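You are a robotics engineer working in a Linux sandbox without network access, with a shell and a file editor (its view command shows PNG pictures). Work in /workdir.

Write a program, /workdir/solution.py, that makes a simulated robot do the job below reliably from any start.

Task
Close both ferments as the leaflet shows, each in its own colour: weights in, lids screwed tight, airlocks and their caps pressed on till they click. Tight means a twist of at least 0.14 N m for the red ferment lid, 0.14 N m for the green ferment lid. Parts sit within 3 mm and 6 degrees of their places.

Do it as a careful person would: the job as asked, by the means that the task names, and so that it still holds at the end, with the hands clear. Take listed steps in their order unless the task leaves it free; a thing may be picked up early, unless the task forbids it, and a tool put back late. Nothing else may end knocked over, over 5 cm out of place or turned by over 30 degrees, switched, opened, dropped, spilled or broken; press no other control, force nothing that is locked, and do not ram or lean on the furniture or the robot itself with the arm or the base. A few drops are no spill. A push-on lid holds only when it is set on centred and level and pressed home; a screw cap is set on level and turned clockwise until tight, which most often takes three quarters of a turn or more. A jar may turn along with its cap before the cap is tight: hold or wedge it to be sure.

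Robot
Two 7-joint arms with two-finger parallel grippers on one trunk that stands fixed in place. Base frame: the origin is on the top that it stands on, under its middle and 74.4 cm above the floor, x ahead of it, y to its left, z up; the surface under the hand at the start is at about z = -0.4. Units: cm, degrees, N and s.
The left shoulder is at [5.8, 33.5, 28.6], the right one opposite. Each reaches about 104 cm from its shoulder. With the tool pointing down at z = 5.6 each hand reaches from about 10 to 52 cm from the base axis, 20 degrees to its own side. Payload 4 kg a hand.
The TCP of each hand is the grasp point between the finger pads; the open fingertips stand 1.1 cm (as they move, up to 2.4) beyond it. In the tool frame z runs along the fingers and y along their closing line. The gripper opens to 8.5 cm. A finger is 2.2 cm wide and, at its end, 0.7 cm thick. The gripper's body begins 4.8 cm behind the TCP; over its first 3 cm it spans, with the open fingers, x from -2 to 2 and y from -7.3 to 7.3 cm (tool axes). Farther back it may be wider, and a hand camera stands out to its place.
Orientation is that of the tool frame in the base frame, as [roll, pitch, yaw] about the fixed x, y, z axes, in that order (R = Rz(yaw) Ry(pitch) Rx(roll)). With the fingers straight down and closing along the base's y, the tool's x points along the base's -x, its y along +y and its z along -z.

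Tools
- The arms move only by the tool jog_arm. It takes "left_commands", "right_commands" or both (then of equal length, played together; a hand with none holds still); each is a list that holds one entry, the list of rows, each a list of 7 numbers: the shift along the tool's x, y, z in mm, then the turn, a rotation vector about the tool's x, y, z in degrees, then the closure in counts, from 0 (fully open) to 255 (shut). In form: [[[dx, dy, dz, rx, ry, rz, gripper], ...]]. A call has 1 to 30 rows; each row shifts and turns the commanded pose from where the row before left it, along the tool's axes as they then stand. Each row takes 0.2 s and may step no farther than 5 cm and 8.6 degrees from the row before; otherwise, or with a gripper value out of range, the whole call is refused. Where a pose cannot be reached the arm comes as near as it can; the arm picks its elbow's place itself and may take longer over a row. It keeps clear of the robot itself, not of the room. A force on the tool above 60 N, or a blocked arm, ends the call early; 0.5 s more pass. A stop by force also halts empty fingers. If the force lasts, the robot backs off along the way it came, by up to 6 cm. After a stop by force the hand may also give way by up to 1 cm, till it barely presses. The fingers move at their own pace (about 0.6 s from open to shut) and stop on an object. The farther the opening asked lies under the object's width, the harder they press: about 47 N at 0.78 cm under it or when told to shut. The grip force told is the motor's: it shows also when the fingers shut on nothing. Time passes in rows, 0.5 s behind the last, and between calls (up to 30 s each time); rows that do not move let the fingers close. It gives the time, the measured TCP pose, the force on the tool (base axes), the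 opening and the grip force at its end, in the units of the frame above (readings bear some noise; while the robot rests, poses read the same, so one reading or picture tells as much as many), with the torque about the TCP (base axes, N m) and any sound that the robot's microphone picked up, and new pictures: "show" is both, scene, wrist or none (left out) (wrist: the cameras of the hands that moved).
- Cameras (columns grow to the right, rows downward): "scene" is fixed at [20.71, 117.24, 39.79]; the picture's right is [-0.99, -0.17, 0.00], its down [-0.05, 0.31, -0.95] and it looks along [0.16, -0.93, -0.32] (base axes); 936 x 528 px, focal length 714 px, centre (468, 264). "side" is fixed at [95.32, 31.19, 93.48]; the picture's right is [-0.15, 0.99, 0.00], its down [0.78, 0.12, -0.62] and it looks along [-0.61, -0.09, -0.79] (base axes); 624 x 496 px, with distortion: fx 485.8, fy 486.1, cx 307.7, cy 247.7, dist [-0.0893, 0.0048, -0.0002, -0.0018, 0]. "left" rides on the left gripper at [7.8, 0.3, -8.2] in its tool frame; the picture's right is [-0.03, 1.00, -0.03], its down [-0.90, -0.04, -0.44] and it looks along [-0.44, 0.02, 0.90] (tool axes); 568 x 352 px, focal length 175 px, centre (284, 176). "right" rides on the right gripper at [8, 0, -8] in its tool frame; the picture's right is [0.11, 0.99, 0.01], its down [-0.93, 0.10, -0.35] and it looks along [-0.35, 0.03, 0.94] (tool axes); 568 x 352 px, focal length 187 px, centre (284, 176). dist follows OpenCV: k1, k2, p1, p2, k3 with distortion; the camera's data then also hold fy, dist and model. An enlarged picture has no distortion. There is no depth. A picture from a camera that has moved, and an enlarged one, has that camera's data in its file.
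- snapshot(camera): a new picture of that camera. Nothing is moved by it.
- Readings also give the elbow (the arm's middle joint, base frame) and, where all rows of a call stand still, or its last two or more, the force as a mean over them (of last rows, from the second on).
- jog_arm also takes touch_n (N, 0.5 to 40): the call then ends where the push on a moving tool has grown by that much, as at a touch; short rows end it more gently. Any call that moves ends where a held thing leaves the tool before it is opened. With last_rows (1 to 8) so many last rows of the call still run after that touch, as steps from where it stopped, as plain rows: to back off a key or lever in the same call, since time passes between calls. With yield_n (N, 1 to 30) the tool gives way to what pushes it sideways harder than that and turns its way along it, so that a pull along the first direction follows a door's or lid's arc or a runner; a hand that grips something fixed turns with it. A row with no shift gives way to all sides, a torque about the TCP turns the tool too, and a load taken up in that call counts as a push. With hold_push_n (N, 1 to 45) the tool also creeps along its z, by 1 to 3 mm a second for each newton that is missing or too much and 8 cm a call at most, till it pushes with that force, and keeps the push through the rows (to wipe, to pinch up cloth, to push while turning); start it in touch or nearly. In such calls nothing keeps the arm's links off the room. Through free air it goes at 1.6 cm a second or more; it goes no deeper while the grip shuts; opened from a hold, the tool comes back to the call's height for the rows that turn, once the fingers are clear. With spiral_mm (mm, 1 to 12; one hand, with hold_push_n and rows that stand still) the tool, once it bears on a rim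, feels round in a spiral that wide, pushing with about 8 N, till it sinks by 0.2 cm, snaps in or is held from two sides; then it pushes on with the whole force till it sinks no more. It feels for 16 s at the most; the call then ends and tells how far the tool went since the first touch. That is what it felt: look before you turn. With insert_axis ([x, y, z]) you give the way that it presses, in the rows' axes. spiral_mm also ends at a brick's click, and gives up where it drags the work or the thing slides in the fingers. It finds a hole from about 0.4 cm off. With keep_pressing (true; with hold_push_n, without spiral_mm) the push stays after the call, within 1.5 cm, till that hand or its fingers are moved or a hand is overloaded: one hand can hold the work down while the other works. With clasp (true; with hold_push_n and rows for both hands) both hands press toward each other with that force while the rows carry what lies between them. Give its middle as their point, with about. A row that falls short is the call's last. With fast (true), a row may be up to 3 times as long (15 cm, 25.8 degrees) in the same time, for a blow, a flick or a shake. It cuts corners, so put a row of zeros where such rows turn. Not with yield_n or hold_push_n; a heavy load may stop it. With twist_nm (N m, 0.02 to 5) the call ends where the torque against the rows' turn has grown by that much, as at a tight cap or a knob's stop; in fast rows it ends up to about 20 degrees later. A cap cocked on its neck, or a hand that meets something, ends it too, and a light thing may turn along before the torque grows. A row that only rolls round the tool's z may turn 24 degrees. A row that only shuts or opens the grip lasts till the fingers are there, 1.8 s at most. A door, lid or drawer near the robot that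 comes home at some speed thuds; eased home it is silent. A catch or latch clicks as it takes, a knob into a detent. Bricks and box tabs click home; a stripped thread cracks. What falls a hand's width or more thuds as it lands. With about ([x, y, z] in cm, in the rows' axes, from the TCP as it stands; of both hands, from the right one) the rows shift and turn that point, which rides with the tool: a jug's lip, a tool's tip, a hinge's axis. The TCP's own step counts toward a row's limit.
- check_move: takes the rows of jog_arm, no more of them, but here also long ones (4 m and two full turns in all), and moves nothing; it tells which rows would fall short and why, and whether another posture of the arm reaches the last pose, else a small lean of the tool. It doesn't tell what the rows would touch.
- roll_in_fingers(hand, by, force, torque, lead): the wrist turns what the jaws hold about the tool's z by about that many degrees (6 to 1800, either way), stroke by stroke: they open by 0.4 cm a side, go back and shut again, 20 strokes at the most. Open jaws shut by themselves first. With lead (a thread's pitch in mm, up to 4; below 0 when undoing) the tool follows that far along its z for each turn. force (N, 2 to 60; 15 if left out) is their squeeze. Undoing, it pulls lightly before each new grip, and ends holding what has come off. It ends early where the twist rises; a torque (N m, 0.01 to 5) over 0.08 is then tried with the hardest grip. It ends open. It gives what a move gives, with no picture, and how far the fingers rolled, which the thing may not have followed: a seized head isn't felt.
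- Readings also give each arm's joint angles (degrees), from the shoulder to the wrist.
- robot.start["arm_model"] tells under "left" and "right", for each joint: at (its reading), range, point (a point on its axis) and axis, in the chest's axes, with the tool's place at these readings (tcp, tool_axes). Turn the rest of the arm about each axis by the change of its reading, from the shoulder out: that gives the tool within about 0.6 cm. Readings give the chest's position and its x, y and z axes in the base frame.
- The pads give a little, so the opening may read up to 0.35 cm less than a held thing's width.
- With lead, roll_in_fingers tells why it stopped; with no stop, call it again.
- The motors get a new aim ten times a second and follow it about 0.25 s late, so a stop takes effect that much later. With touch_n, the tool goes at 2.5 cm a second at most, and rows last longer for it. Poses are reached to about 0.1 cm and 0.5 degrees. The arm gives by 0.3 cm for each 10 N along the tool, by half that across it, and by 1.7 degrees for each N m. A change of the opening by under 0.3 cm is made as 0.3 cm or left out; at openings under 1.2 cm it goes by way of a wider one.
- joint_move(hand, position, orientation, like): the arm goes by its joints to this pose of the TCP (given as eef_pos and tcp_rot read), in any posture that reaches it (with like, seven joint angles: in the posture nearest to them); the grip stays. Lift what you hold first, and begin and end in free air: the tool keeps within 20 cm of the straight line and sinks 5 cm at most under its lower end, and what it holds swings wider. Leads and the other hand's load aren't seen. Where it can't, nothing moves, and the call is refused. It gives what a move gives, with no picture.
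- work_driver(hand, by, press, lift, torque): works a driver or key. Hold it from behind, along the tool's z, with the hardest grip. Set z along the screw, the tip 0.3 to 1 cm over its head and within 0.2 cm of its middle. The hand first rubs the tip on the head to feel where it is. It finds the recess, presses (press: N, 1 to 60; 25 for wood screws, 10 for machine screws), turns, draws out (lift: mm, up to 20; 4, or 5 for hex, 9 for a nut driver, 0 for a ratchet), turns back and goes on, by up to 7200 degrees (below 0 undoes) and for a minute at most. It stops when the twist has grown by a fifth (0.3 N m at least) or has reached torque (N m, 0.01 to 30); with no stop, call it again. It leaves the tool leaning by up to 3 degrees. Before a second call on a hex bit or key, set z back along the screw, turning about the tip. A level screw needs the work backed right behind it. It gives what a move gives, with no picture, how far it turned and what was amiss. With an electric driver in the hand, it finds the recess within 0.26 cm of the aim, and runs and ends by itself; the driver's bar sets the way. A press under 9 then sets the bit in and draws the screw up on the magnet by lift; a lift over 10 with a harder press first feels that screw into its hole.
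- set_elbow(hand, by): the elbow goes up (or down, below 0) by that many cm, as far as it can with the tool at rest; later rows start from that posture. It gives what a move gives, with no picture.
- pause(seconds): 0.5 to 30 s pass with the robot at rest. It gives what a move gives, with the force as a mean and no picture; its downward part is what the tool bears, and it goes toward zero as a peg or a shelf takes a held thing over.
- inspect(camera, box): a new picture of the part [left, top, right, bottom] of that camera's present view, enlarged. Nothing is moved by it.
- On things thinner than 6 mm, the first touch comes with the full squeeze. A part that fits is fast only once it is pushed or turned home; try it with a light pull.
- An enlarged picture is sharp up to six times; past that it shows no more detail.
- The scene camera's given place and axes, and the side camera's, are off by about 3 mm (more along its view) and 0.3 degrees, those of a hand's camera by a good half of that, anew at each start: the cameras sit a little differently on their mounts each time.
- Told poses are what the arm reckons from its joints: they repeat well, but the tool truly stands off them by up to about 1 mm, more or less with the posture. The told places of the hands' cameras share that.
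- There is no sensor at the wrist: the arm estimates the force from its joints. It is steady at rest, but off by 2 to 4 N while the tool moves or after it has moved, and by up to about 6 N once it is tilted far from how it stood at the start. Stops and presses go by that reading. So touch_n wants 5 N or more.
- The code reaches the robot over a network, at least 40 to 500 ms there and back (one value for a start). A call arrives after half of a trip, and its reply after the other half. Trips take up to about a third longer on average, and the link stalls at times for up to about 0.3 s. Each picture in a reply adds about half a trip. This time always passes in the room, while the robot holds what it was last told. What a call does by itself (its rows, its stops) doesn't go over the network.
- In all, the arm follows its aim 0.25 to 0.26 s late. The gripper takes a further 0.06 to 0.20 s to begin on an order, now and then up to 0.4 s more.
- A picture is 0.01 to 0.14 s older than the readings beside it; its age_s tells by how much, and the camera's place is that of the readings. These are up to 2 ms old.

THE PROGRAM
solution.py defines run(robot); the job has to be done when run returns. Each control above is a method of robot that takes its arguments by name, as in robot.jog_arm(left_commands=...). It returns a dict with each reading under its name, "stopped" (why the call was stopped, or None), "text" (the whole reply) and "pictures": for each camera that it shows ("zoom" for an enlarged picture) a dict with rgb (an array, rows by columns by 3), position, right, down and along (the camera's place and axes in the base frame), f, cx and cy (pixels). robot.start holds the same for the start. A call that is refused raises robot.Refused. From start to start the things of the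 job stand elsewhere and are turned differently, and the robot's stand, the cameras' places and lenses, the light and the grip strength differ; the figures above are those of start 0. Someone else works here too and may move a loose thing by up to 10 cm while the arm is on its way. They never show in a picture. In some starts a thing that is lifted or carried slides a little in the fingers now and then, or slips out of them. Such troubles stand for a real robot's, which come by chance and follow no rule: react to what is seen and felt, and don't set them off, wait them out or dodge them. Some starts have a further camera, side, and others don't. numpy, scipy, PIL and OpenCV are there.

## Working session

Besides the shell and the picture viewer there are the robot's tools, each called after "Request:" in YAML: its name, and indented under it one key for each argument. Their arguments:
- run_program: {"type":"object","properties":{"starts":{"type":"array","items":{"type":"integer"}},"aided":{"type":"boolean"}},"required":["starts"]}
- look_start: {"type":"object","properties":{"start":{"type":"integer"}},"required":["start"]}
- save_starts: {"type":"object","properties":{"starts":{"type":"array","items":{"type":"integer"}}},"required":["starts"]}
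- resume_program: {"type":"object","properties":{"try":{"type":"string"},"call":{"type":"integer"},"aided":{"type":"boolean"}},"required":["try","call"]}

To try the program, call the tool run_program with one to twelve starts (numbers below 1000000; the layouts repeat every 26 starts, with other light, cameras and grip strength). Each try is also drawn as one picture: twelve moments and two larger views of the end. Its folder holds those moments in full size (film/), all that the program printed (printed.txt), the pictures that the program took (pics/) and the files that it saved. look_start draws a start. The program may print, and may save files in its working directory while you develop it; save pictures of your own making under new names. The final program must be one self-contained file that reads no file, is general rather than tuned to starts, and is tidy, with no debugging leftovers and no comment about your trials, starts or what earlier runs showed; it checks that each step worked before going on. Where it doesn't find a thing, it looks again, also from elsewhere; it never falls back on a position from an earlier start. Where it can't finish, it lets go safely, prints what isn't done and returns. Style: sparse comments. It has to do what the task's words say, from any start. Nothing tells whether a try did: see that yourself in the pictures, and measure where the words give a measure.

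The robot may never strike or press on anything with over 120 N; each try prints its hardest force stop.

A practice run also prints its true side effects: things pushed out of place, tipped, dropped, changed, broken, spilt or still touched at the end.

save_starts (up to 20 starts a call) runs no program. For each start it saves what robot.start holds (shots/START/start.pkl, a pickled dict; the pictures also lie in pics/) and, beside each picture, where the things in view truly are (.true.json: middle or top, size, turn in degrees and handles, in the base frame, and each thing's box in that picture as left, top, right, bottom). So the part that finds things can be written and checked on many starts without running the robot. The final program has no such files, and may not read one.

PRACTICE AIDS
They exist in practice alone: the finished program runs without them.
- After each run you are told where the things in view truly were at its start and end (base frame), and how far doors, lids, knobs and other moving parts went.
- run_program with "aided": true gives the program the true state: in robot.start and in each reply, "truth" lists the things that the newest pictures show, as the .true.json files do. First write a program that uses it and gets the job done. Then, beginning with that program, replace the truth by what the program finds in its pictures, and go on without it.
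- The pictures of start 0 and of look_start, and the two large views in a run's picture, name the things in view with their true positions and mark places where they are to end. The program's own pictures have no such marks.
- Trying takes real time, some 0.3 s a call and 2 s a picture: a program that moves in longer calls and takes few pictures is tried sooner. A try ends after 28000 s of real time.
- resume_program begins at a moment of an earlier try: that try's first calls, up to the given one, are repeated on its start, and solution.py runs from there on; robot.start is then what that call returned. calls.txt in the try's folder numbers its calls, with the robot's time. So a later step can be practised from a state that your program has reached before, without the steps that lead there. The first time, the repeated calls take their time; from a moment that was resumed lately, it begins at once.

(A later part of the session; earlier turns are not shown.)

```bash
cd /workdir; cat src/20_view.py src/25_fit.py
```

```text
# ---------------------------------------------------------------- pictures

def blur(image, sigma):
    return cv2.GaussianBlur(image, (0, 0), sigma)


def sample(image, pixels):
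    """Interpolate the image at (column, row) pairs; zero outside it."""
    flat = np.asarray(pixels, np.float32).reshape(-1, 2)
    rows = np.zeros((len(flat) // 1024 + 1, 1024, 2), np.float32)
    rows.reshape(-1, 2)[:len(flat)] = flat
    values = cv2.remap(image, rows, None, cv2.INTER_LINEAR)
    return values.reshape(-1, *image.shape[2:])[:len(flat)].reshape(pixels.shape[:-1] + image.shape[2:])


def ramp(value, low, high):
    return np.clip((value - low) / (high - low), 0, 1)


def camera_of(picture):
    axes = np.transpose([picture['right'], picture['down'], picture['along']])
    return Pose(np.array(picture['position']), Rotation.from_matrix(axes).as_matrix())


class View:
    """A picture with its camera."""

    def __init__(self, picture, correction=ORIGIN):
        self.rgb = np.asarray(picture['rgb'], np.float32)
        self.camera = camera_of(picture) @ correction
        self.eye, self.axes = self.camera.p, self.camera.rot.T
        self.f = picture['f']
        self.centre = np.array([picture['cx'], picture['cy']]) - 0.5
        self.clear = np.pad(np.ones(np.array(self.rgb.shape[:2]) - 6, np.uint8), 3)
        self._maps = {}

    def project(self, points):
        local = (points - self.eye) @ self.axes.T
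        return self.f * local[..., :2] / np.maximum(local[..., 2:], 0.5) + self.centre

    def scale(self, point):
        """Pixels to the cm at that point."""
        return self.f / np.maximum((point - self.eye) @ self.axes[2], 0.5)

    def shows(self, points):
        return sample(self.clear, self.project(points)) > 0

    def hide(self, cloud):
        hull = cv2.convexHull(self.project(cloud).astype(np.int32))
        cv2.fillConvexPoly(self.clear, hull, 0)
        cv2.polylines(self.clear, [hull], True, 0, int(4 + self.f / 60))

    def trace(self, shape, pose):
        """The shape's outline: its points, their pixels, normals and visible lengths in cm."""
        points, steps, facing = shape.outline(pose, self.eye)
        pixels = self.project(points)
        along = (self.project(points + 0.01 * steps) - pixels) * 100
        return points, pixels, unit(along[..., ::-1] * [1, -1]), facing * norm(along) / self.scale(points)

    def tensor(self):
        smooth = blur(self.rgb, 0.8)
        gx, gy = (cv2.Sobel(smooth, -1, i, 1 - i, scale=1 / 8) for i in (1, 0))
        xx, yy = dot(gx, gx), dot(gy, gy)
        return np.dstack([xx - yy, 2 * dot(gx, gy), xx + yy])

    def grain(self):
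        return float(np.median(self.tensor[::4, ::4, 2]))

    def edges(self, spread):
        """Edge direction as (cos, sin) of the doubled angle, fading where there is no edge, and the mask."""
        spread = 1.4 ** round(np.log(max(spread, 0.7)) / np.log(1.4))
        if spread not in self._maps:
            tensor = blur(self.tensor, spread)
            tensor /= tensor[..., 2:] + 2 * self.grain + 8 / spread
            tensor[..., 2] = 1
            self._maps[spread] = tensor * self.clear[..., None]
        return self._maps[spread]

    def hues(self):
        """For each pixel, how much redder than wood it is, and how blue."""
        r, g, b = cv2.split(np.log(blur(self.rgb, 1.5) + 10))
        blue = b - (r + g) / 2
        return np.dstack([r - g + 0.35 * blue - 0.05, blue])

    def tint(self, colour):
        """How much each pixel looks red, green or pale."""
        if colour not in self._maps:
            hue, blue = cv2.split(self.hues)
            if colour == 'red':
                likeness = ramp(hue, 0.1, 0.35)
            elif colour == 'green':
                likeness = ramp(-hue, 0.17, 0.35) * ramp(-blue, 0, 0.12)
            else:
                wood = np.median(blue[::4, ::4][hue[::4, ::4] > -0.1])
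                likeness = ramp(blue, min(wood + 0.03, -0.2), -0.05) * ramp(np.abs(hue + 0.1), 0.3, 0.2)
            self._maps[colour] = np.float32(likeness)
        return self._maps[colour]


def stitch(tiles):
    """Join overlapping enlargements of one view, evening out their exposure."""
    centres = np.array([[tile['cx'], tile['cy']] for tile in tiles])
    centre = centres.max(0)
    rows, columns = tiles[0]['rgb'].shape[:2]
    size = tuple((np.ptp(centres, axis=0) + [columns, rows]).astype(int))
    feather = np.float32(np.outer(np.bartlett(rows) + 1e-3, np.bartlett(columns) + 1e-3))
    total, weight = np.zeros((*size[::-1], 3), np.float32), np.zeros(size[::-1], np.float32)
    for tile, shift in zip(tiles, centre - centres):
        move = np.c_[np.eye(2), shift]
        rgb = cv2.warpAffine(np.float32(tile['rgb']), move, size, flags=cv2.INTER_CUBIC,
                             borderMode=cv2.BORDER_REPLICATE)
        share = cv2.warpAffine(feather, move, size)
        both = (share > 0) & (weight > 0)
        if both.any():
            rgb *= (total[both] / weight[both, None]).mean(0) / np.maximum(rgb[both].mean(0), 1)
        total += rgb * share[..., None]
        weight += share
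    rgb = np.maximum(total, 0) / np.maximum(weight, 1e-9)[..., None]
    return dict(tiles[-1], rgb=rgb, cx=centre[0], cy=centre[1])
# ---------------------------------------------------------------- fitting outlines

FREE = (0.5, 0.5, 0.5, 10, 10, 10)
LEVEL = (1, 1, 1, 0.01, 0.01, 5)
SIDEWAYS = (1, 1, 0.02, 0.01, 0.01, 5)
GRIPPED = (0.04, 0.02, 0.04, 0.3, 0.7, 0.3)
SLID = (0.15, 0.02, 0.15, 0.3, 3, 0.3)
FIXED = (0.02, 0.02, 0.02, 0.1, 0.1, 0.1)


@dataclass
class Fit:
    pose: Pose
    match: float


def doubled(normals):
    return np.stack([normals[..., 0] ** 2 - normals[..., 1] ** 2, 2 * normals[..., 0] * normals[..., 1]], -1)


def nearest_edges(view, pixels, normals, spread):
    """For each outline pixel, how far along its normal an edge lies, and how sure that is."""
    step = max(0.6, spread / 5)
    offsets = step * np.arange(-int(3 * spread / step) - 1, int(3 * spread / step) + 2)
    line = pixels[:, None] + offsets[:, None] * normals[:, None]
    aside = normals[:, None, ::-1] * [1, -1]
    tensor = sum(sample(view.tensor, line + k * aside) for k in (-1.5, 0, 1.5)) / 3
    across = dot(tensor[..., :2], doubled(normals)[:, None])
    strength = np.sqrt(np.maximum(2.5 * across - 1.5 * tensor[..., 2], 0))
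    before, here, after = strength[:, :-2], strength[:, 1:-1], strength[:, 2:]
    peak = (here > before) & (here >= after)
    offsets = offsets[1:-1] + peak * 0.5 * step * (before - after) / np.minimum(before - 2 * here + after, -1e-6)
    near = peak * np.exp(-0.5 * (offsets / spread) ** 2)
    sure = (near * here ** 2 / (here ** 2 + 1.5 * view.grain + 4)).max(1)
    share = (near * here) ** 2
    return (share * offsets).sum(1) / (share.sum(1) + 1e-9), sure


def refine(shape, pose, views, loose=FREE, pivot=None, start=0.25):
    """Move the pose till its outline lies on the edges in all views.

    loose tells how far it is expected to shift along and turn about the pivot's axes.
    Each picture may slide a little as well, since no camera's aim is known exactly.
    """
    pivot = pivot or pose
    stiffness = np.concatenate([1 / np.square(loose)] + [[(400 / view.f) ** 2] * 2 for view in views])
    state, moved = np.zeros(len(stiffness)), pose
    for spread in [*np.geomspace(start, 0.04, 9), 0.04, 0.04]:
        normal, gradient, found, length = np.diag(stiffness), -stiffness * state, 0, 0
        for i, view in enumerate(views):
            points, pixels, normals, lengths = view.trace(shape, moved)
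            lengths = lengths * view.shows(points)
            if lengths.sum() < 1:
                continue
            points, pixels, normals, lengths = (item[lengths > 0] for item in (points, pixels, normals, lengths))
            scale, slide = np.median(view.scale(points)), slice(6 + 2 * i, 8 + 2 * i)
            offsets, sure = nearest_edges(view, pixels + state[slide], normals, max(spread * scale, 1.0))
            pull = dot(view.project(points + 0.01 * np.eye(3)[:, None]) - pixels, normals).T * 100
            rows = np.zeros((len(points), len(state)))
            rows[:, :3] = pull @ pivot.rot
            rows[:, 3:6] = np.radians(np.cross(points - pivot.p, pull) @ pivot.rot)
            rows[:, slide] = normals
            weighted = rows.T * lengths * sure / (0.5 + (0.03 * scale) ** 2)
            normal, gradient = normal + weighted @ rows, gradient + weighted @ offsets
            found, length = found + lengths @ sure, length + lengths.sum()
        state = state + np.linalg.solve(normal, gradient)
        change = Pose(state[:3], Rotation.from_rotvec(state[3:6], degrees=True).as_matrix())
        moved = pivot @ change @ pivot.inverse() @ pose
    return Fit(moved, found / (length + 1))


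def rank(shape, poses, shifts, views, spread, colour=None):
    """Score every pose at every shift by edge directions and colour, shaped (poses, shifts)."""
    found, length, tinted, seen = 0, 0, 0, 0
    for view in views:
        points, pixels, normals, lengths = view.trace(shape, poses)
        middle = points.mean((0, 1))
        slides = np.float32(view.project(middle + shifts) - view.project(middle))[:, None]
        edges = sample(view.edges(spread * view.scale(middle)), np.float32(pixels)[:, None] + slides)
        wanted = np.float32(np.dstack([doubled(normals) * lengths[..., None], 0 * lengths]))
        found = found + edges.reshape(*edges.shape[:2], -1) @ wanted.reshape(len(wanted), -1, 1)
        length = length + edges[..., 2] @ np.float32(lengths)[..., None]
        if colour:
            inside = np.float32(view.project(poses.place(shape.inside)))[:, None] + slides
            clear = sample(view.clear, inside)
            tinted, seen = tinted + (sample(view.tint(colour), inside) * clear).sum(-1), seen + clear.sum(-1)
    return (found / (0.5 * length + 0.5 * length.max() + 1))[..., 0] + 0.5 * tinted / (seen + 1)


def peaks(score, size, count):
    """Indices of the highest local maxima."""
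    tops = np.argwhere((score == ndimage.maximum_filter(score, size)) & (score > 0))
    return [tuple(top) for top in tops[np.argsort(-score[tuple(tops.T)])[:count]]]


def blobs(shape, colour, views, area, table, doubt):
    """Places within the area (x and y ranges) where all views show a patch of this colour."""
    radius = min(shape.core[0], 2.4)
    heights = np.arange(min(shape.radius, shape.height / 2), min(shape.core[2], 6) + THICK + 0.6)
    axes = [np.arange(*area[0], 0.4), np.arange(*area[1], 0.4), table + heights]
    cells = grid(*axes).reshape(*map(len, axes), 3)
    total, seen = 0, 0
    for view in views:
        pixels = view.project(cells)
        clear = sample(view.clear, pixels)
        total, seen = total + clear * np.log(sample(view.tint(colour), pixels) + 0.15), seen + clear
    agreed = (np.exp(total / np.maximum(seen, 1)) - 0.15) * (seen >= min(2, len(views)))
    patch = ndimage.gaussian_filter(agreed, (1.3 * radius, 1.3 * radius, 0))
    around = [np.roll(patch, at, (0, 1)) for at in np.rint(circle(shape.radius + 2.2)[:, :2] / 0.4).astype(int)]
    score = patch - np.quantile(around, 0.7, axis=0)
    tops = {top: score[top] * (1 - 2 * doubt(cells[top])) for top in peaks(score, (9, 9, 15), 40)}
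    return [cells[top] for top in sorted(tops, key=tops.get)[-(9 if colour == 'pale' else 5):] if tops[top] > 0.05]


def track(shape, pose, views, distance=0.6, degrees=8.0):
    """The best fit within this distance and lean of the pose."""
    middle = Pose(pose.at(shape.height / 2), pose.rot)
    leans = np.linspace(-degrees, degrees, 1 + 2 * int(np.ceil(degrees * shape.height / 48)))
    turns = Rotation.from_rotvec(grid(leans, leans, [0]), degrees=True).as_matrix()
    poses = middle @ Pose(np.zeros((len(turns), 3)), turns) @ middle.inverse() @ pose
    steps = np.linspace(-distance, distance, 7)
    shifts = grid(steps, steps, steps[1:-1])
    score = rank(shape, poses, shifts, views, distance / 6)
    i, j = np.unravel_index(score.argmax(), score.shape)
    return refine(shape, poses[i].shifted(shifts[j]), views, FREE, middle, distance / 4)


AXES = np.vstack([direction(tilt, np.linspace(0, 360, 1 + int(29 * np.sin(np.radians(tilt))), endpoint=False))
                  for tilt in (0, 18, 34, 50, 63, 76, 90, 104, 122, 150, 180)])


def search(shape, colour, views, area, table, doubt):
    """The best fit of a part that rests in any attitude within the area; doubt(place) counts against it."""
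    axes, steps = np.tile(AXES, (2, 1)), np.linspace(-1, 1, 9) * (0.8 + 0.1 * shape.height)
    shifts, guesses = grid(steps, steps, [0]), []

    def unlikely(pose):
        return doubt(pose.at(shape.height / 2)) + 0.1 * (pose.axis[2] < -0.2)

    for spot in blobs(shape, colour, views, area, table, doubt):
        near = sorted((view for view in views if view.shows(spot)), key=lambda view: norm(view.eye - spot))[:4]
        feet = spot - np.mean(shape.core[1:]) * axes
        feet[:, 2] = table + shape.underside(axes) + np.repeat([0, THICK], len(AXES))
        poses = Pose(feet, frame(axes, [0.3, 0.4, 0.5]))
        score = rank(shape, poses, shifts, near, 0.5 * steps[5], colour)
        best = score.max(1) + 0.04 * (axes[:, 2] > 0.99) - 0.05 * (axes[:, 2] < -0.4)
        for _ in range(3):
            i = best.argmax()
            guesses.append((best[i] - doubt(spot), poses[i].shifted(shifts[score[i].argmax()]), near))
            best[angle(axes, axes[i]) < 20] = -np.inf
    results = [(-np.inf, None)]
    for _, pose, near in sorted(guesses, key=lambda guess: -guess[0])[:8]:
        fit = track(shape, pose, near)
        if shape.bore and fit.pose.axis[2] < 0:
            fit.pose = fit.pose @ Pose(shape.height * UP, DOWN)
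        tint = tint_of(shape, fit.pose, colour, near)
        if tint > 0.25:
            results.append((fit.match + 0.2 * min(tint, 0.8) - unlikely(fit.pose), fit))
    return max(results, key=lambda result: result[0])[1]


def tint_of(shape, pose, colour, views):
    points = pose.place(shape.inside)
    values = [sample(view.tint(colour), view.project(points))[view.shows(points)] for view in views]
    return np.concatenate([[0], *values]).mean()


def flipped(shape, pose):
    return pose @ Pose(shape.flip * UP, DOWN)


def openness(shape, pose, views):
    """How much the foot end of a cup looks like its open one: dark within, and with the right edges."""
    darkness = []
    for view in views:
        grey = view.rgb.mean(2)
        rim = np.max([sample(grey, view.project(pose.place(circle(r))))
                      for r in np.linspace(shape.bore, shape.radius - 0.04, 4)], axis=0)
        inside = sample(grey, view.project(pose.place(circle(0.75 * shape.bore))))
        darkness.append(np.median(np.log((rim + 10) / (inside + 10))))
    this_way, other_way = (refine(shape, way, views, start=0.1).match for way in (pose, flipped(shape, pose)))
    return np.mean(darkness) + this_way - other_way


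def camera_correction(tool, views):
    """How a hand camera sits off its told place, judged by where it sees the open pads."""
    camera, steps = views[0].camera, np.linspace(-0.56, 0.56, 17)
    shifts = grid(steps, steps, steps) @ camera.rot.T
    best = shifts[rank(PADS, tool.shifted(shifts), np.zeros((1, 3)), views, 0.03).argmax()]
    fit = refine(PADS, tool.shifted(best), views, (0.5, 0.5, 0.5, 0.01, 0.01, 0.3), camera, 0.05)
    return camera.inverse() @ tool @ fit.pose.inverse() @ camera, fit.match


def find_slabs(slab, views, area, heights, count):
    """Fits of a slab that lies flat within the area at one of these heights, the best first."""
    cell, half = 0.4, 40
    points, steps, _ = slab.outline(ORIGIN, np.array([1, 1, 1e3]))
    flat = steps / np.sqrt(norm(steps))[:, None]
    levels, yaws = np.unique(points[steps[:, 2] == 0, 2].round(1)), np.arange(0, 180, 4)
    xs, ys = np.arange(*area[0], cell), np.arange(*area[1], cell)
    score = np.zeros((len(heights), len(yaws), len(xs), len(ys)), np.float32)
    for (i, height), level in itertools.product(enumerate(heights), levels):
        cells = grid(xs, ys, [height + level]).reshape(len(xs), len(ys), 3)
        total, seen = 0, 0.7
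        for view in views:
            pixels = view.project(cells)
            edges = sample(view.edges(0.2 * view.f / (view.eye[2] - height)), pixels)
            ways = unit(view.project(cells + 0.1 * direction(90, [0, 45])[:, None, None]) - pixels)
            total, seen = total - dot(edges[..., :2], doubled(ways)), seen + edges[..., 2]
        chosen = points[:, 2].round(1) == level
        for j, rot in enumerate(turn(UP, yaws)):
            kernel = np.zeros((2 * half + 1, 2 * half + 1, 2), np.float32)
            at = np.rint(points[chosen] @ rot.T / cell).astype(int) + half
            np.add.at(kernel, (at[:, 0], at[:, 1]), doubled(flat[chosen] @ rot.T))
            score[i, j] += sum(cv2.filter2D(np.float32(total[k] / seen), -1, kernel[..., k]) for k in (0, 1))
    fits = []
    for x, y in peaks(score.max((0, 1)), 11, count):
        i, j = np.unravel_index(score[..., x, y].argmax(), score.shape[:2])
        poses = [Pose(np.array([xs[x], ys[y], heights[i]]), turn(UP, yaws[j] + more)) for more in (0, 180)]
        fits.append(max((refine(slab, pose, views, LEVEL, start=0.4) for pose in poses), key=lambda fit: fit.match))
    return sorted(fits, key=lambda fit: -fit.match)


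def surface_points(views, table):
    """Points on textured surfaces, by stereo between pictures taken a few cm apart."""
    main = views[0]
    logs = [np.log(blur(view.rgb, 0.7) + 20) for view in views]
    texture, *others = (image - blur(image, 3) for image in logs)
    power = blur(dot(texture, texture), 1.8)
    pixels = grid(*map(np.arange, power.shape))[:, ::-1].reshape(*power.shape, 2)
    rays = np.dstack([(pixels - main.centre) / main.f, np.ones_like(power)]) @ main.axes
    corners = ([120, 120, 240, 240], [200, 360, 360, 200])
    nearness, step = np.linspace(1 / 150, 1 / (main.eye[2] - table - 29), 110, retstep=True)
    score = np.zeros((len(nearness), *power.shape), np.float32)
    for layer, near in zip(score, nearness):
        level = main.eye - rays[corners] / rays[corners][:, 2:] / near
        for view, other in zip(views[1:], others):
            move = cv2.getPerspectiveTransform(np.float32(view.project(level)), np.float32(pixels[corners]))
            moved = cv2.warpPerspective(other, move, power.shape[::-1])
            layer += blur(dot(texture, moved), 1.8) / (power + blur(dot(moved, moved), 1.8) + 0.0006)
    best = score.argmax(0).clip(1, len(nearness) - 2)
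    before, here, after = (np.take_along_axis(score, best[None] + i, 0)[0] for i in (-1, 0, 1))
    for i, layer in enumerate(score):
        layer[np.abs(best - i) < 5] = -1
    sure = np.int16(best * ((here > 0.75) & (here > score.max(0) + 0.12) & (rays[..., 2] < -0.2)) * main.clear)
    cv2.filterSpeckles(sure, 0, 25, 1)
    near = nearness[best] + 0.5 * step * (before - after) / np.minimum(before - 2 * here + after, -1e-6)
    chosen = (sure > 0) & (dot(texture, texture) > power)
    return main.eye - rays[chosen] / rays[chosen][:, 2:] / near[chosen][:, None]
```

```bash
cd /workdir; cat src/30_world.py src/40_hand.py
```

```text
# ---------------------------------------------------------------- what is where

BENCH = ((4, 64), (-76, 76))
COLOURS = ('red', 'green')
# Each kind of part: what carries it, the height of its foot on that, and how far it slides in.
SEATS = {
    'jar': (None, 0.2, 1.9),
    'weight': ('jar', 7.83, 3.67),
    'lid': ('jar', 10.22, 1.28),
    'airlock': ('lid', 0.78, 1.22),
    'bell': ('airlock', 3.22, 5.28),
    'cap': ('airlock', 7.67, 0.83),
}


@dataclass(eq=False)
class Part:
    kind: str
    ferment: str
    pose: Pose = None
    fitted: bool = False
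    astray: bool = False
    tries: int = 0
    false_places: list = field(default_factory=list)

    @property
    def shape(self):
        return SHAPES[self.kind]

    @property
    def colour(self):
        return 'pale' if self.kind in ('weight', 'bell') else self.ferment

    @property
    def entry(self):
        return SEATS[self.kind][2]

    @property
    def middle(self):
        return self.pose.at(self.shape.height / 2)

    def __str__(self):
        return f"{self.ferment} ferment's {self.kind}"


class World:
    """The table, the stand, the boards, the parts, and all other things as a field of distances."""

    CELL, CORNER, SIZE = 0.7, np.array([-10, -95, -3]), (140, 272, 60)

    def __init__(self, shoulders):
        self.parts = {(colour, kind): Part(kind, colour) for kind in SHAPES for colour in COLOURS}
        self.posts = [(Round([(7, -2, 1), (5.5, 0, top[2] + 6)]), Pose(at_height(top, 0))) for top in shoulders]
        self.posts.append((Round([(9, -2, 14), (5, 0, 70)]), ORIGIN))
        self.table, self.stand, self.boards = 0, None, []
        self.sockets = {}
        self.clutter = np.full(self.SIZE, 50, np.float32)

    def ring(self, colour):
        return self.stand @ self.sockets[colour][0]

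    def carrier(self, part):
        return self.parts.get((part.ferment, SEATS[part.kind][0]))

    def stack(self, part):
        return [other for other in self.parts.values() if other.fitted and other.ferment == part.ferment]

    def seat(self, part):
        carrier = self.carrier(part)
        return (carrier.pose if carrier else self.ring(part.ferment)) @ Pose(SEATS[part.kind][1] * UP)

    def read_furniture(self, views):
        stands = find_slabs(STAND, views, BENCH, (-0.9, 0.1), 3)
        if not stands or stands[0].match < 0.4:
            raise Setback('the stand is not in sight')

        def redder_first(stand):
            labels = [(stand @ place).place(LABEL) for place, _ in STAND.sockets]
            hues = [[sample(view.hues[..., 0], view.project(label)).mean() for label in labels]
                    for view in views if view.shows(np.vstack(labels)).all()]
            return sum(first - second for first, second in hues)

        ways = [stands[0].pose @ Pose(np.zeros(3), turn(UP, yaw)) for yaw in (0, 180)]
        ways[1] = ways[1].shifted(ways[0].place(RING_MIDDLE)[0] - ways[1].place(RING_MIDDLE)[0])
        self.stand = refine(STAND, max(ways, key=lambda way: abs(redder_first(way))), views, LEVEL).pose
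        self.sockets = dict(zip(COLOURS, STAND.sockets[::1 if redder_first(self.stand) > 0 else -1]))
        self.table = self.stand.p[2]
        self.boards = []
        for fit in find_slabs(BOARD, views, BENCH, [self.table], 7):
            apart = all(norm(fit.pose.p - slab.p) > 12 for slab in [self.stand, *self.boards])
            if apart and fit.match > 0.45 and tint_of(BOARD, fit.pose, 'pale', views) < 0.3:
                self.boards.append(Pose(at_height(fit.pose.p, self.table), fit.pose.rot))
        del self.boards[len(COLOURS):]
        for part in self.parts.values():
            if part.fitted:
                part.pose = self.seat(part)

    def seek(self, part, views, area=BENCH):
        """Search these views for a loose part, away from where the others are."""
        others = [other for other in self.parts.values() if other.pose and other is not part]

        def doubt(place):
            taken = any(other.shape.distance(other.pose.inverse().place(place[None]))[0] < 0.3 for other in others)
            refuted = any(norm(place - false) < 2 for false in part.false_places)
            remote = min(norm((place - slab.p)[:2]) for slab in [self.stand, *self.boards])
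            return taken + 0.3 * refuted + 0.015 * max(remote - 20, 0)

        return search(part.shape, part.colour, views, area, self.table, doubt)

    def read_parts(self, views):
        loose = [part for part in self.parts.values() if not part.fitted]
        for part in loose:
            part.pose, part.astray = None, False
        for kind in ('lid', 'weight', 'cap', 'jar', 'airlock', 'bell'):
            pair = [part for part in loose if part.kind == kind]
            for part in pair:
                fit = self.seek(part, views)
                part.pose = fit.pose if fit and fit.match > 0.75 * part.shape.sure else None
            if len(pair) == 2 and all(part.colour == 'pale' and part.pose for part in pair):
                first, second = pair
                if (first.pose.p - second.pose.p) @ (self.ring(first.ferment).p - self.ring(second.ferment).p) < 0:
                    first.pose, second.pose = second.pose, first.pose

    def read_clutter(self, points):
        self.clutter[:] = 50
        points = points[points[:, 2] > self.table + 1]
        points = points[self.gaps(points, floor=False) > 2]
        cells = np.rint((points - self.CORNER) / self.CELL).astype(int)
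        cells = cells[((cells >= 0) & (cells < self.SIZE)).all(1)]
        counts = np.zeros(self.SIZE, np.float32)
        np.add.at(counts, tuple(cells.T), 1)
        solid = (counts > 0) & (27 * ndimage.uniform_filter(counts, 3) > 5.5)
        levels = np.arange(self.SIZE[2])
        tops = ndimage.grey_closing((solid * levels).max(2), (3, 9))
        self.clutter = np.float32(ndimage.distance_transform_edt(levels >= tops[..., None] + (tops[..., None] > 0),
                                                                 self.CELL))

    def gaps(self, points, without=(), floor=True):
        """The distance from each point to the nearest thing, as far as 6 cm."""
        flat = points.reshape(-1, 3)
        cells = (flat - self.CORNER) / self.CELL
        gaps = np.minimum(ndimage.map_coordinates(self.clutter, cells.T, order=1, mode='nearest'), 6)
        if floor:
            gaps = np.minimum(gaps, flat[:, 2] - self.table)
        bodies = [(part.shape, part.pose) for part in self.parts.values() if part.pose and part not in without]
        bodies += [(STAND, self.stand)] * bool(self.stand) + [(BOARD, board) for board in self.boards]
        for shape, pose in bodies + self.posts:
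            corners = pose.place(shape.cloud)
            near = ((flat > corners.min(0) - 6) & (flat < corners.max(0) + 6)).all(1)
            gaps[near] = np.minimum(gaps[near], shape.distance(pose.inverse().place(flat[near])))
        return gaps.reshape(points.shape[:-1])

    def hides(self, points, eyes, without):
        """Which points lie behind other parts, for each of the eyes."""
        hidden = np.zeros((len(eyes), len(points)), bool)
        for part in self.parts.values():
            if part.pose and part not in without:
                into = part.pose.inverse()
                hidden |= part.shape.hides(into.place(points), into.place(eyes)[:, None], part.shape.body)
        return hidden
# ---------------------------------------------------------------- one arm

class Hand:
    """One arm with its gripper and camera. `held` is the pose of its `part` in the tool frame."""

    def __init__(self, robot, readings, side):
        self.robot, self.readings, self.side = robot, readings, side
        self.chain = Chain(readings['arm_model'][side], readings['chest position'], readings['chest axes'])
        self.mirror = np.array([1, np.sign(self.chain.shoulder[1]), 1])
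        picture = readings['pictures'][side]
        self.mount = self.pose.inverse() @ camera_of(picture)
        self.f, self.centre = picture['f'], np.array([picture['cx'], picture['cy']])
        self.correction, self.opening = ORIGIN, OPEN
        self.part = self.held = None
        self.clicked = False

    def read(self, name):
        return np.array(self.readings[f'{self.side}_{name}'])

    @property
    def pose(self):
        return Pose(self.read('eef_pos'), Rotation.from_euler('xyz', self.read('tcp_rot'), degrees=True).as_matrix())

    @property
    def load(self):
        return self.pose @ self.held

    @property
    def width(self):
        return float(self.read('gripper_width'))

    @property
    def posture(self):
        return self.chain.nearest(self.pose, self.read('joint angles'))[0]

    @property
    def cloud(self):
        """Points on the gripper and its load, in the tool frame."""
        load = [self.held.place(self.part.shape.cloud)] if self.part else []
        return np.vstack(tool_blocks(max(self.width, self.opening)) + load)

    def note(self, reply):
        self.readings.update(reply)
        self.clicked |= bool(re.search('heard:.*(snap|click)', reply['text']))
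        if self.part and ('left the tool' in reply['text'] or self.width < self.opening + 0.12):
            part = self.part
            part.pose, self.part, self.held = self.load, None, None
            raise Dropped(f'the {part} slipped out')
        return reply['stopped']

    def jog(self, steps, **options):
        """Play rows of shifts and turns; return why they stopped early, if they did."""
        closure = round(255 * (1 - np.clip(self.opening / OPEN, 0, 1)))
        rows = [[*map(float, step), closure] for step in steps]
        for first in range(0, len(rows), 30):
            if stop := self.note(self.robot.jog_arm(**{f'{self.side}_commands': [rows[first:first + 30]]}, **options)):
                return stop
        return None

    def follow(self, path, **options):
        """Play a path whose first pose stands for the present one."""
        starts = Pose(np.vstack([self.pose.p, path.p[1:-1]]), np.concatenate([[self.pose.rot], path.rot[1:-1]]))
        steps = starts.inverse() @ path[1:]
        return self.jog(np.c_[10 * steps.p, Rotation.from_matrix(steps.rot).as_rotvec(degrees=True)], **options)

    def line(self, goal, speed=15.0, **options):
        start = self.pose
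        spin = Rotation.from_matrix(start.rot.T @ goal.rot).as_rotvec(degrees=True)
        shares = np.linspace(0, 1, 2 + int(max(norm(goal.p - start.p) / speed / 0.2, norm(spin) / 8)))[:, None]
        turns = Rotation.from_rotvec(shares * spin, degrees=True).as_matrix()
        return self.follow(Pose(start.p + shares * (goal.p - start.p), start.rot @ turns), **options)

    def swing_to(self, goal, posture):
        """Go by the joints, where rows don't lead; the arm stays put if it finds no way."""
        angles = Rotation.from_matrix(goal.rot @ turn(Y, 0.01)).as_euler('xyz', degrees=True)
        with contextlib.suppress(self.robot.Refused):
            self.note(self.robot.joint_move(hand=self.side, position=goal.p.tolist(), orientation=angles.tolist(),
                                            like=posture.tolist()))

    def trim(self, goal):
        """Take up what is left of a move."""
        for _ in range(2):
            if not self.pose.near(goal, 0.04, 0.3):
                self.line(goal, 6)
        if not self.pose.near(goal, 0.3, 2):
            raise Setback(f'the {self.side} hand is kept from its place')

    def grip(self, opening):
        self.opening = min(opening, OPEN)
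        self.jog(np.zeros((1, 6)))

    def release(self, opening):
        if self.part:
            self.part.pose = self.load
        self.part = self.held = None
        self.grip(opening)

    def enlarge(self, middle, zoom):
        size = np.rint(2 * self.centre / zoom)
        corner = np.clip(np.rint(middle - size / 2), 0, 2 * self.centre - size)
        box = [int(value) for value in (*corner, *(corner + size))]
        return self.robot.inspect(camera=self.side, box=box)['pictures']['zoom']

    def picture_of(self, cloud):
        local = (self.pose @ self.mount).inverse().place(cloud)
        pixels = self.f * local[:, :2] / np.maximum(local[:, 2:], 1) + self.centre
        low, high = pixels.min(0), pixels.max(0)
        return self.enlarge((low + high) / 2, np.clip((2 * self.centre / (high - low)).min(), 1.2, 5.5))

    def view(self, picture, with_load=False):
        """The picture with the gripper masked out, and with_load its part too."""
        view = View(picture, self.correction)
        for block in tool_blocks(self.width)[:9]:
            view.hide(self.pose.place(block))
        if self.part and with_load:
            for r, low, high in self.part.shape.body:
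                view.hide(self.load.place(np.vstack([circle(r + 0.1, low - 0.1), circle(r + 0.1, high)])))
        return view

    def look(self, shape, pose, margin=1.2, with_load=True):
        cloud = (pose.place(shape.cloud)[:, None] + circle(margin, 0, 6)).reshape(-1, 3)
        return self.view(self.picture_of(cloud), with_load)

    def would_see(self, tools, points):
        """Which points would be in the picture with the tool at each of these poses."""
        camera, (columns, rows) = self.pose @ self.mount, 2 * self.centre.astype(int)
        blank = dict(zip(('right', 'down', 'along'), camera.rot.T), position=camera.p, f=self.f,
                     cx=self.centre[0], cy=self.centre[1], rgb=np.zeros((rows, columns, 3)))
        return self.view(blank, True).shows((self.pose @ tools.inverse()).place(points))

    def snapshot(self):
        return self.view(self.robot.snapshot(camera=self.side)['pictures'][self.side])

    def panorama(self):
        middles = self.centre * grid([0.685, 1.315], [0.333, 0.953])
        return self.view(stitch([self.enlarge(middle, 3) for middle in middles]))

    def calibrate(self):
        self.grip(OPEN)
        pads = [self.pose.place(grid([-2, 2], side * np.array([3.5, 5.8]), [-2, 2])) for side in (1, -1)]
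        correction, match = camera_correction(self.pose, [View(self.picture_of(pad)) for pad in pads])
        if match > 0.7:
            self.correction = correction
```

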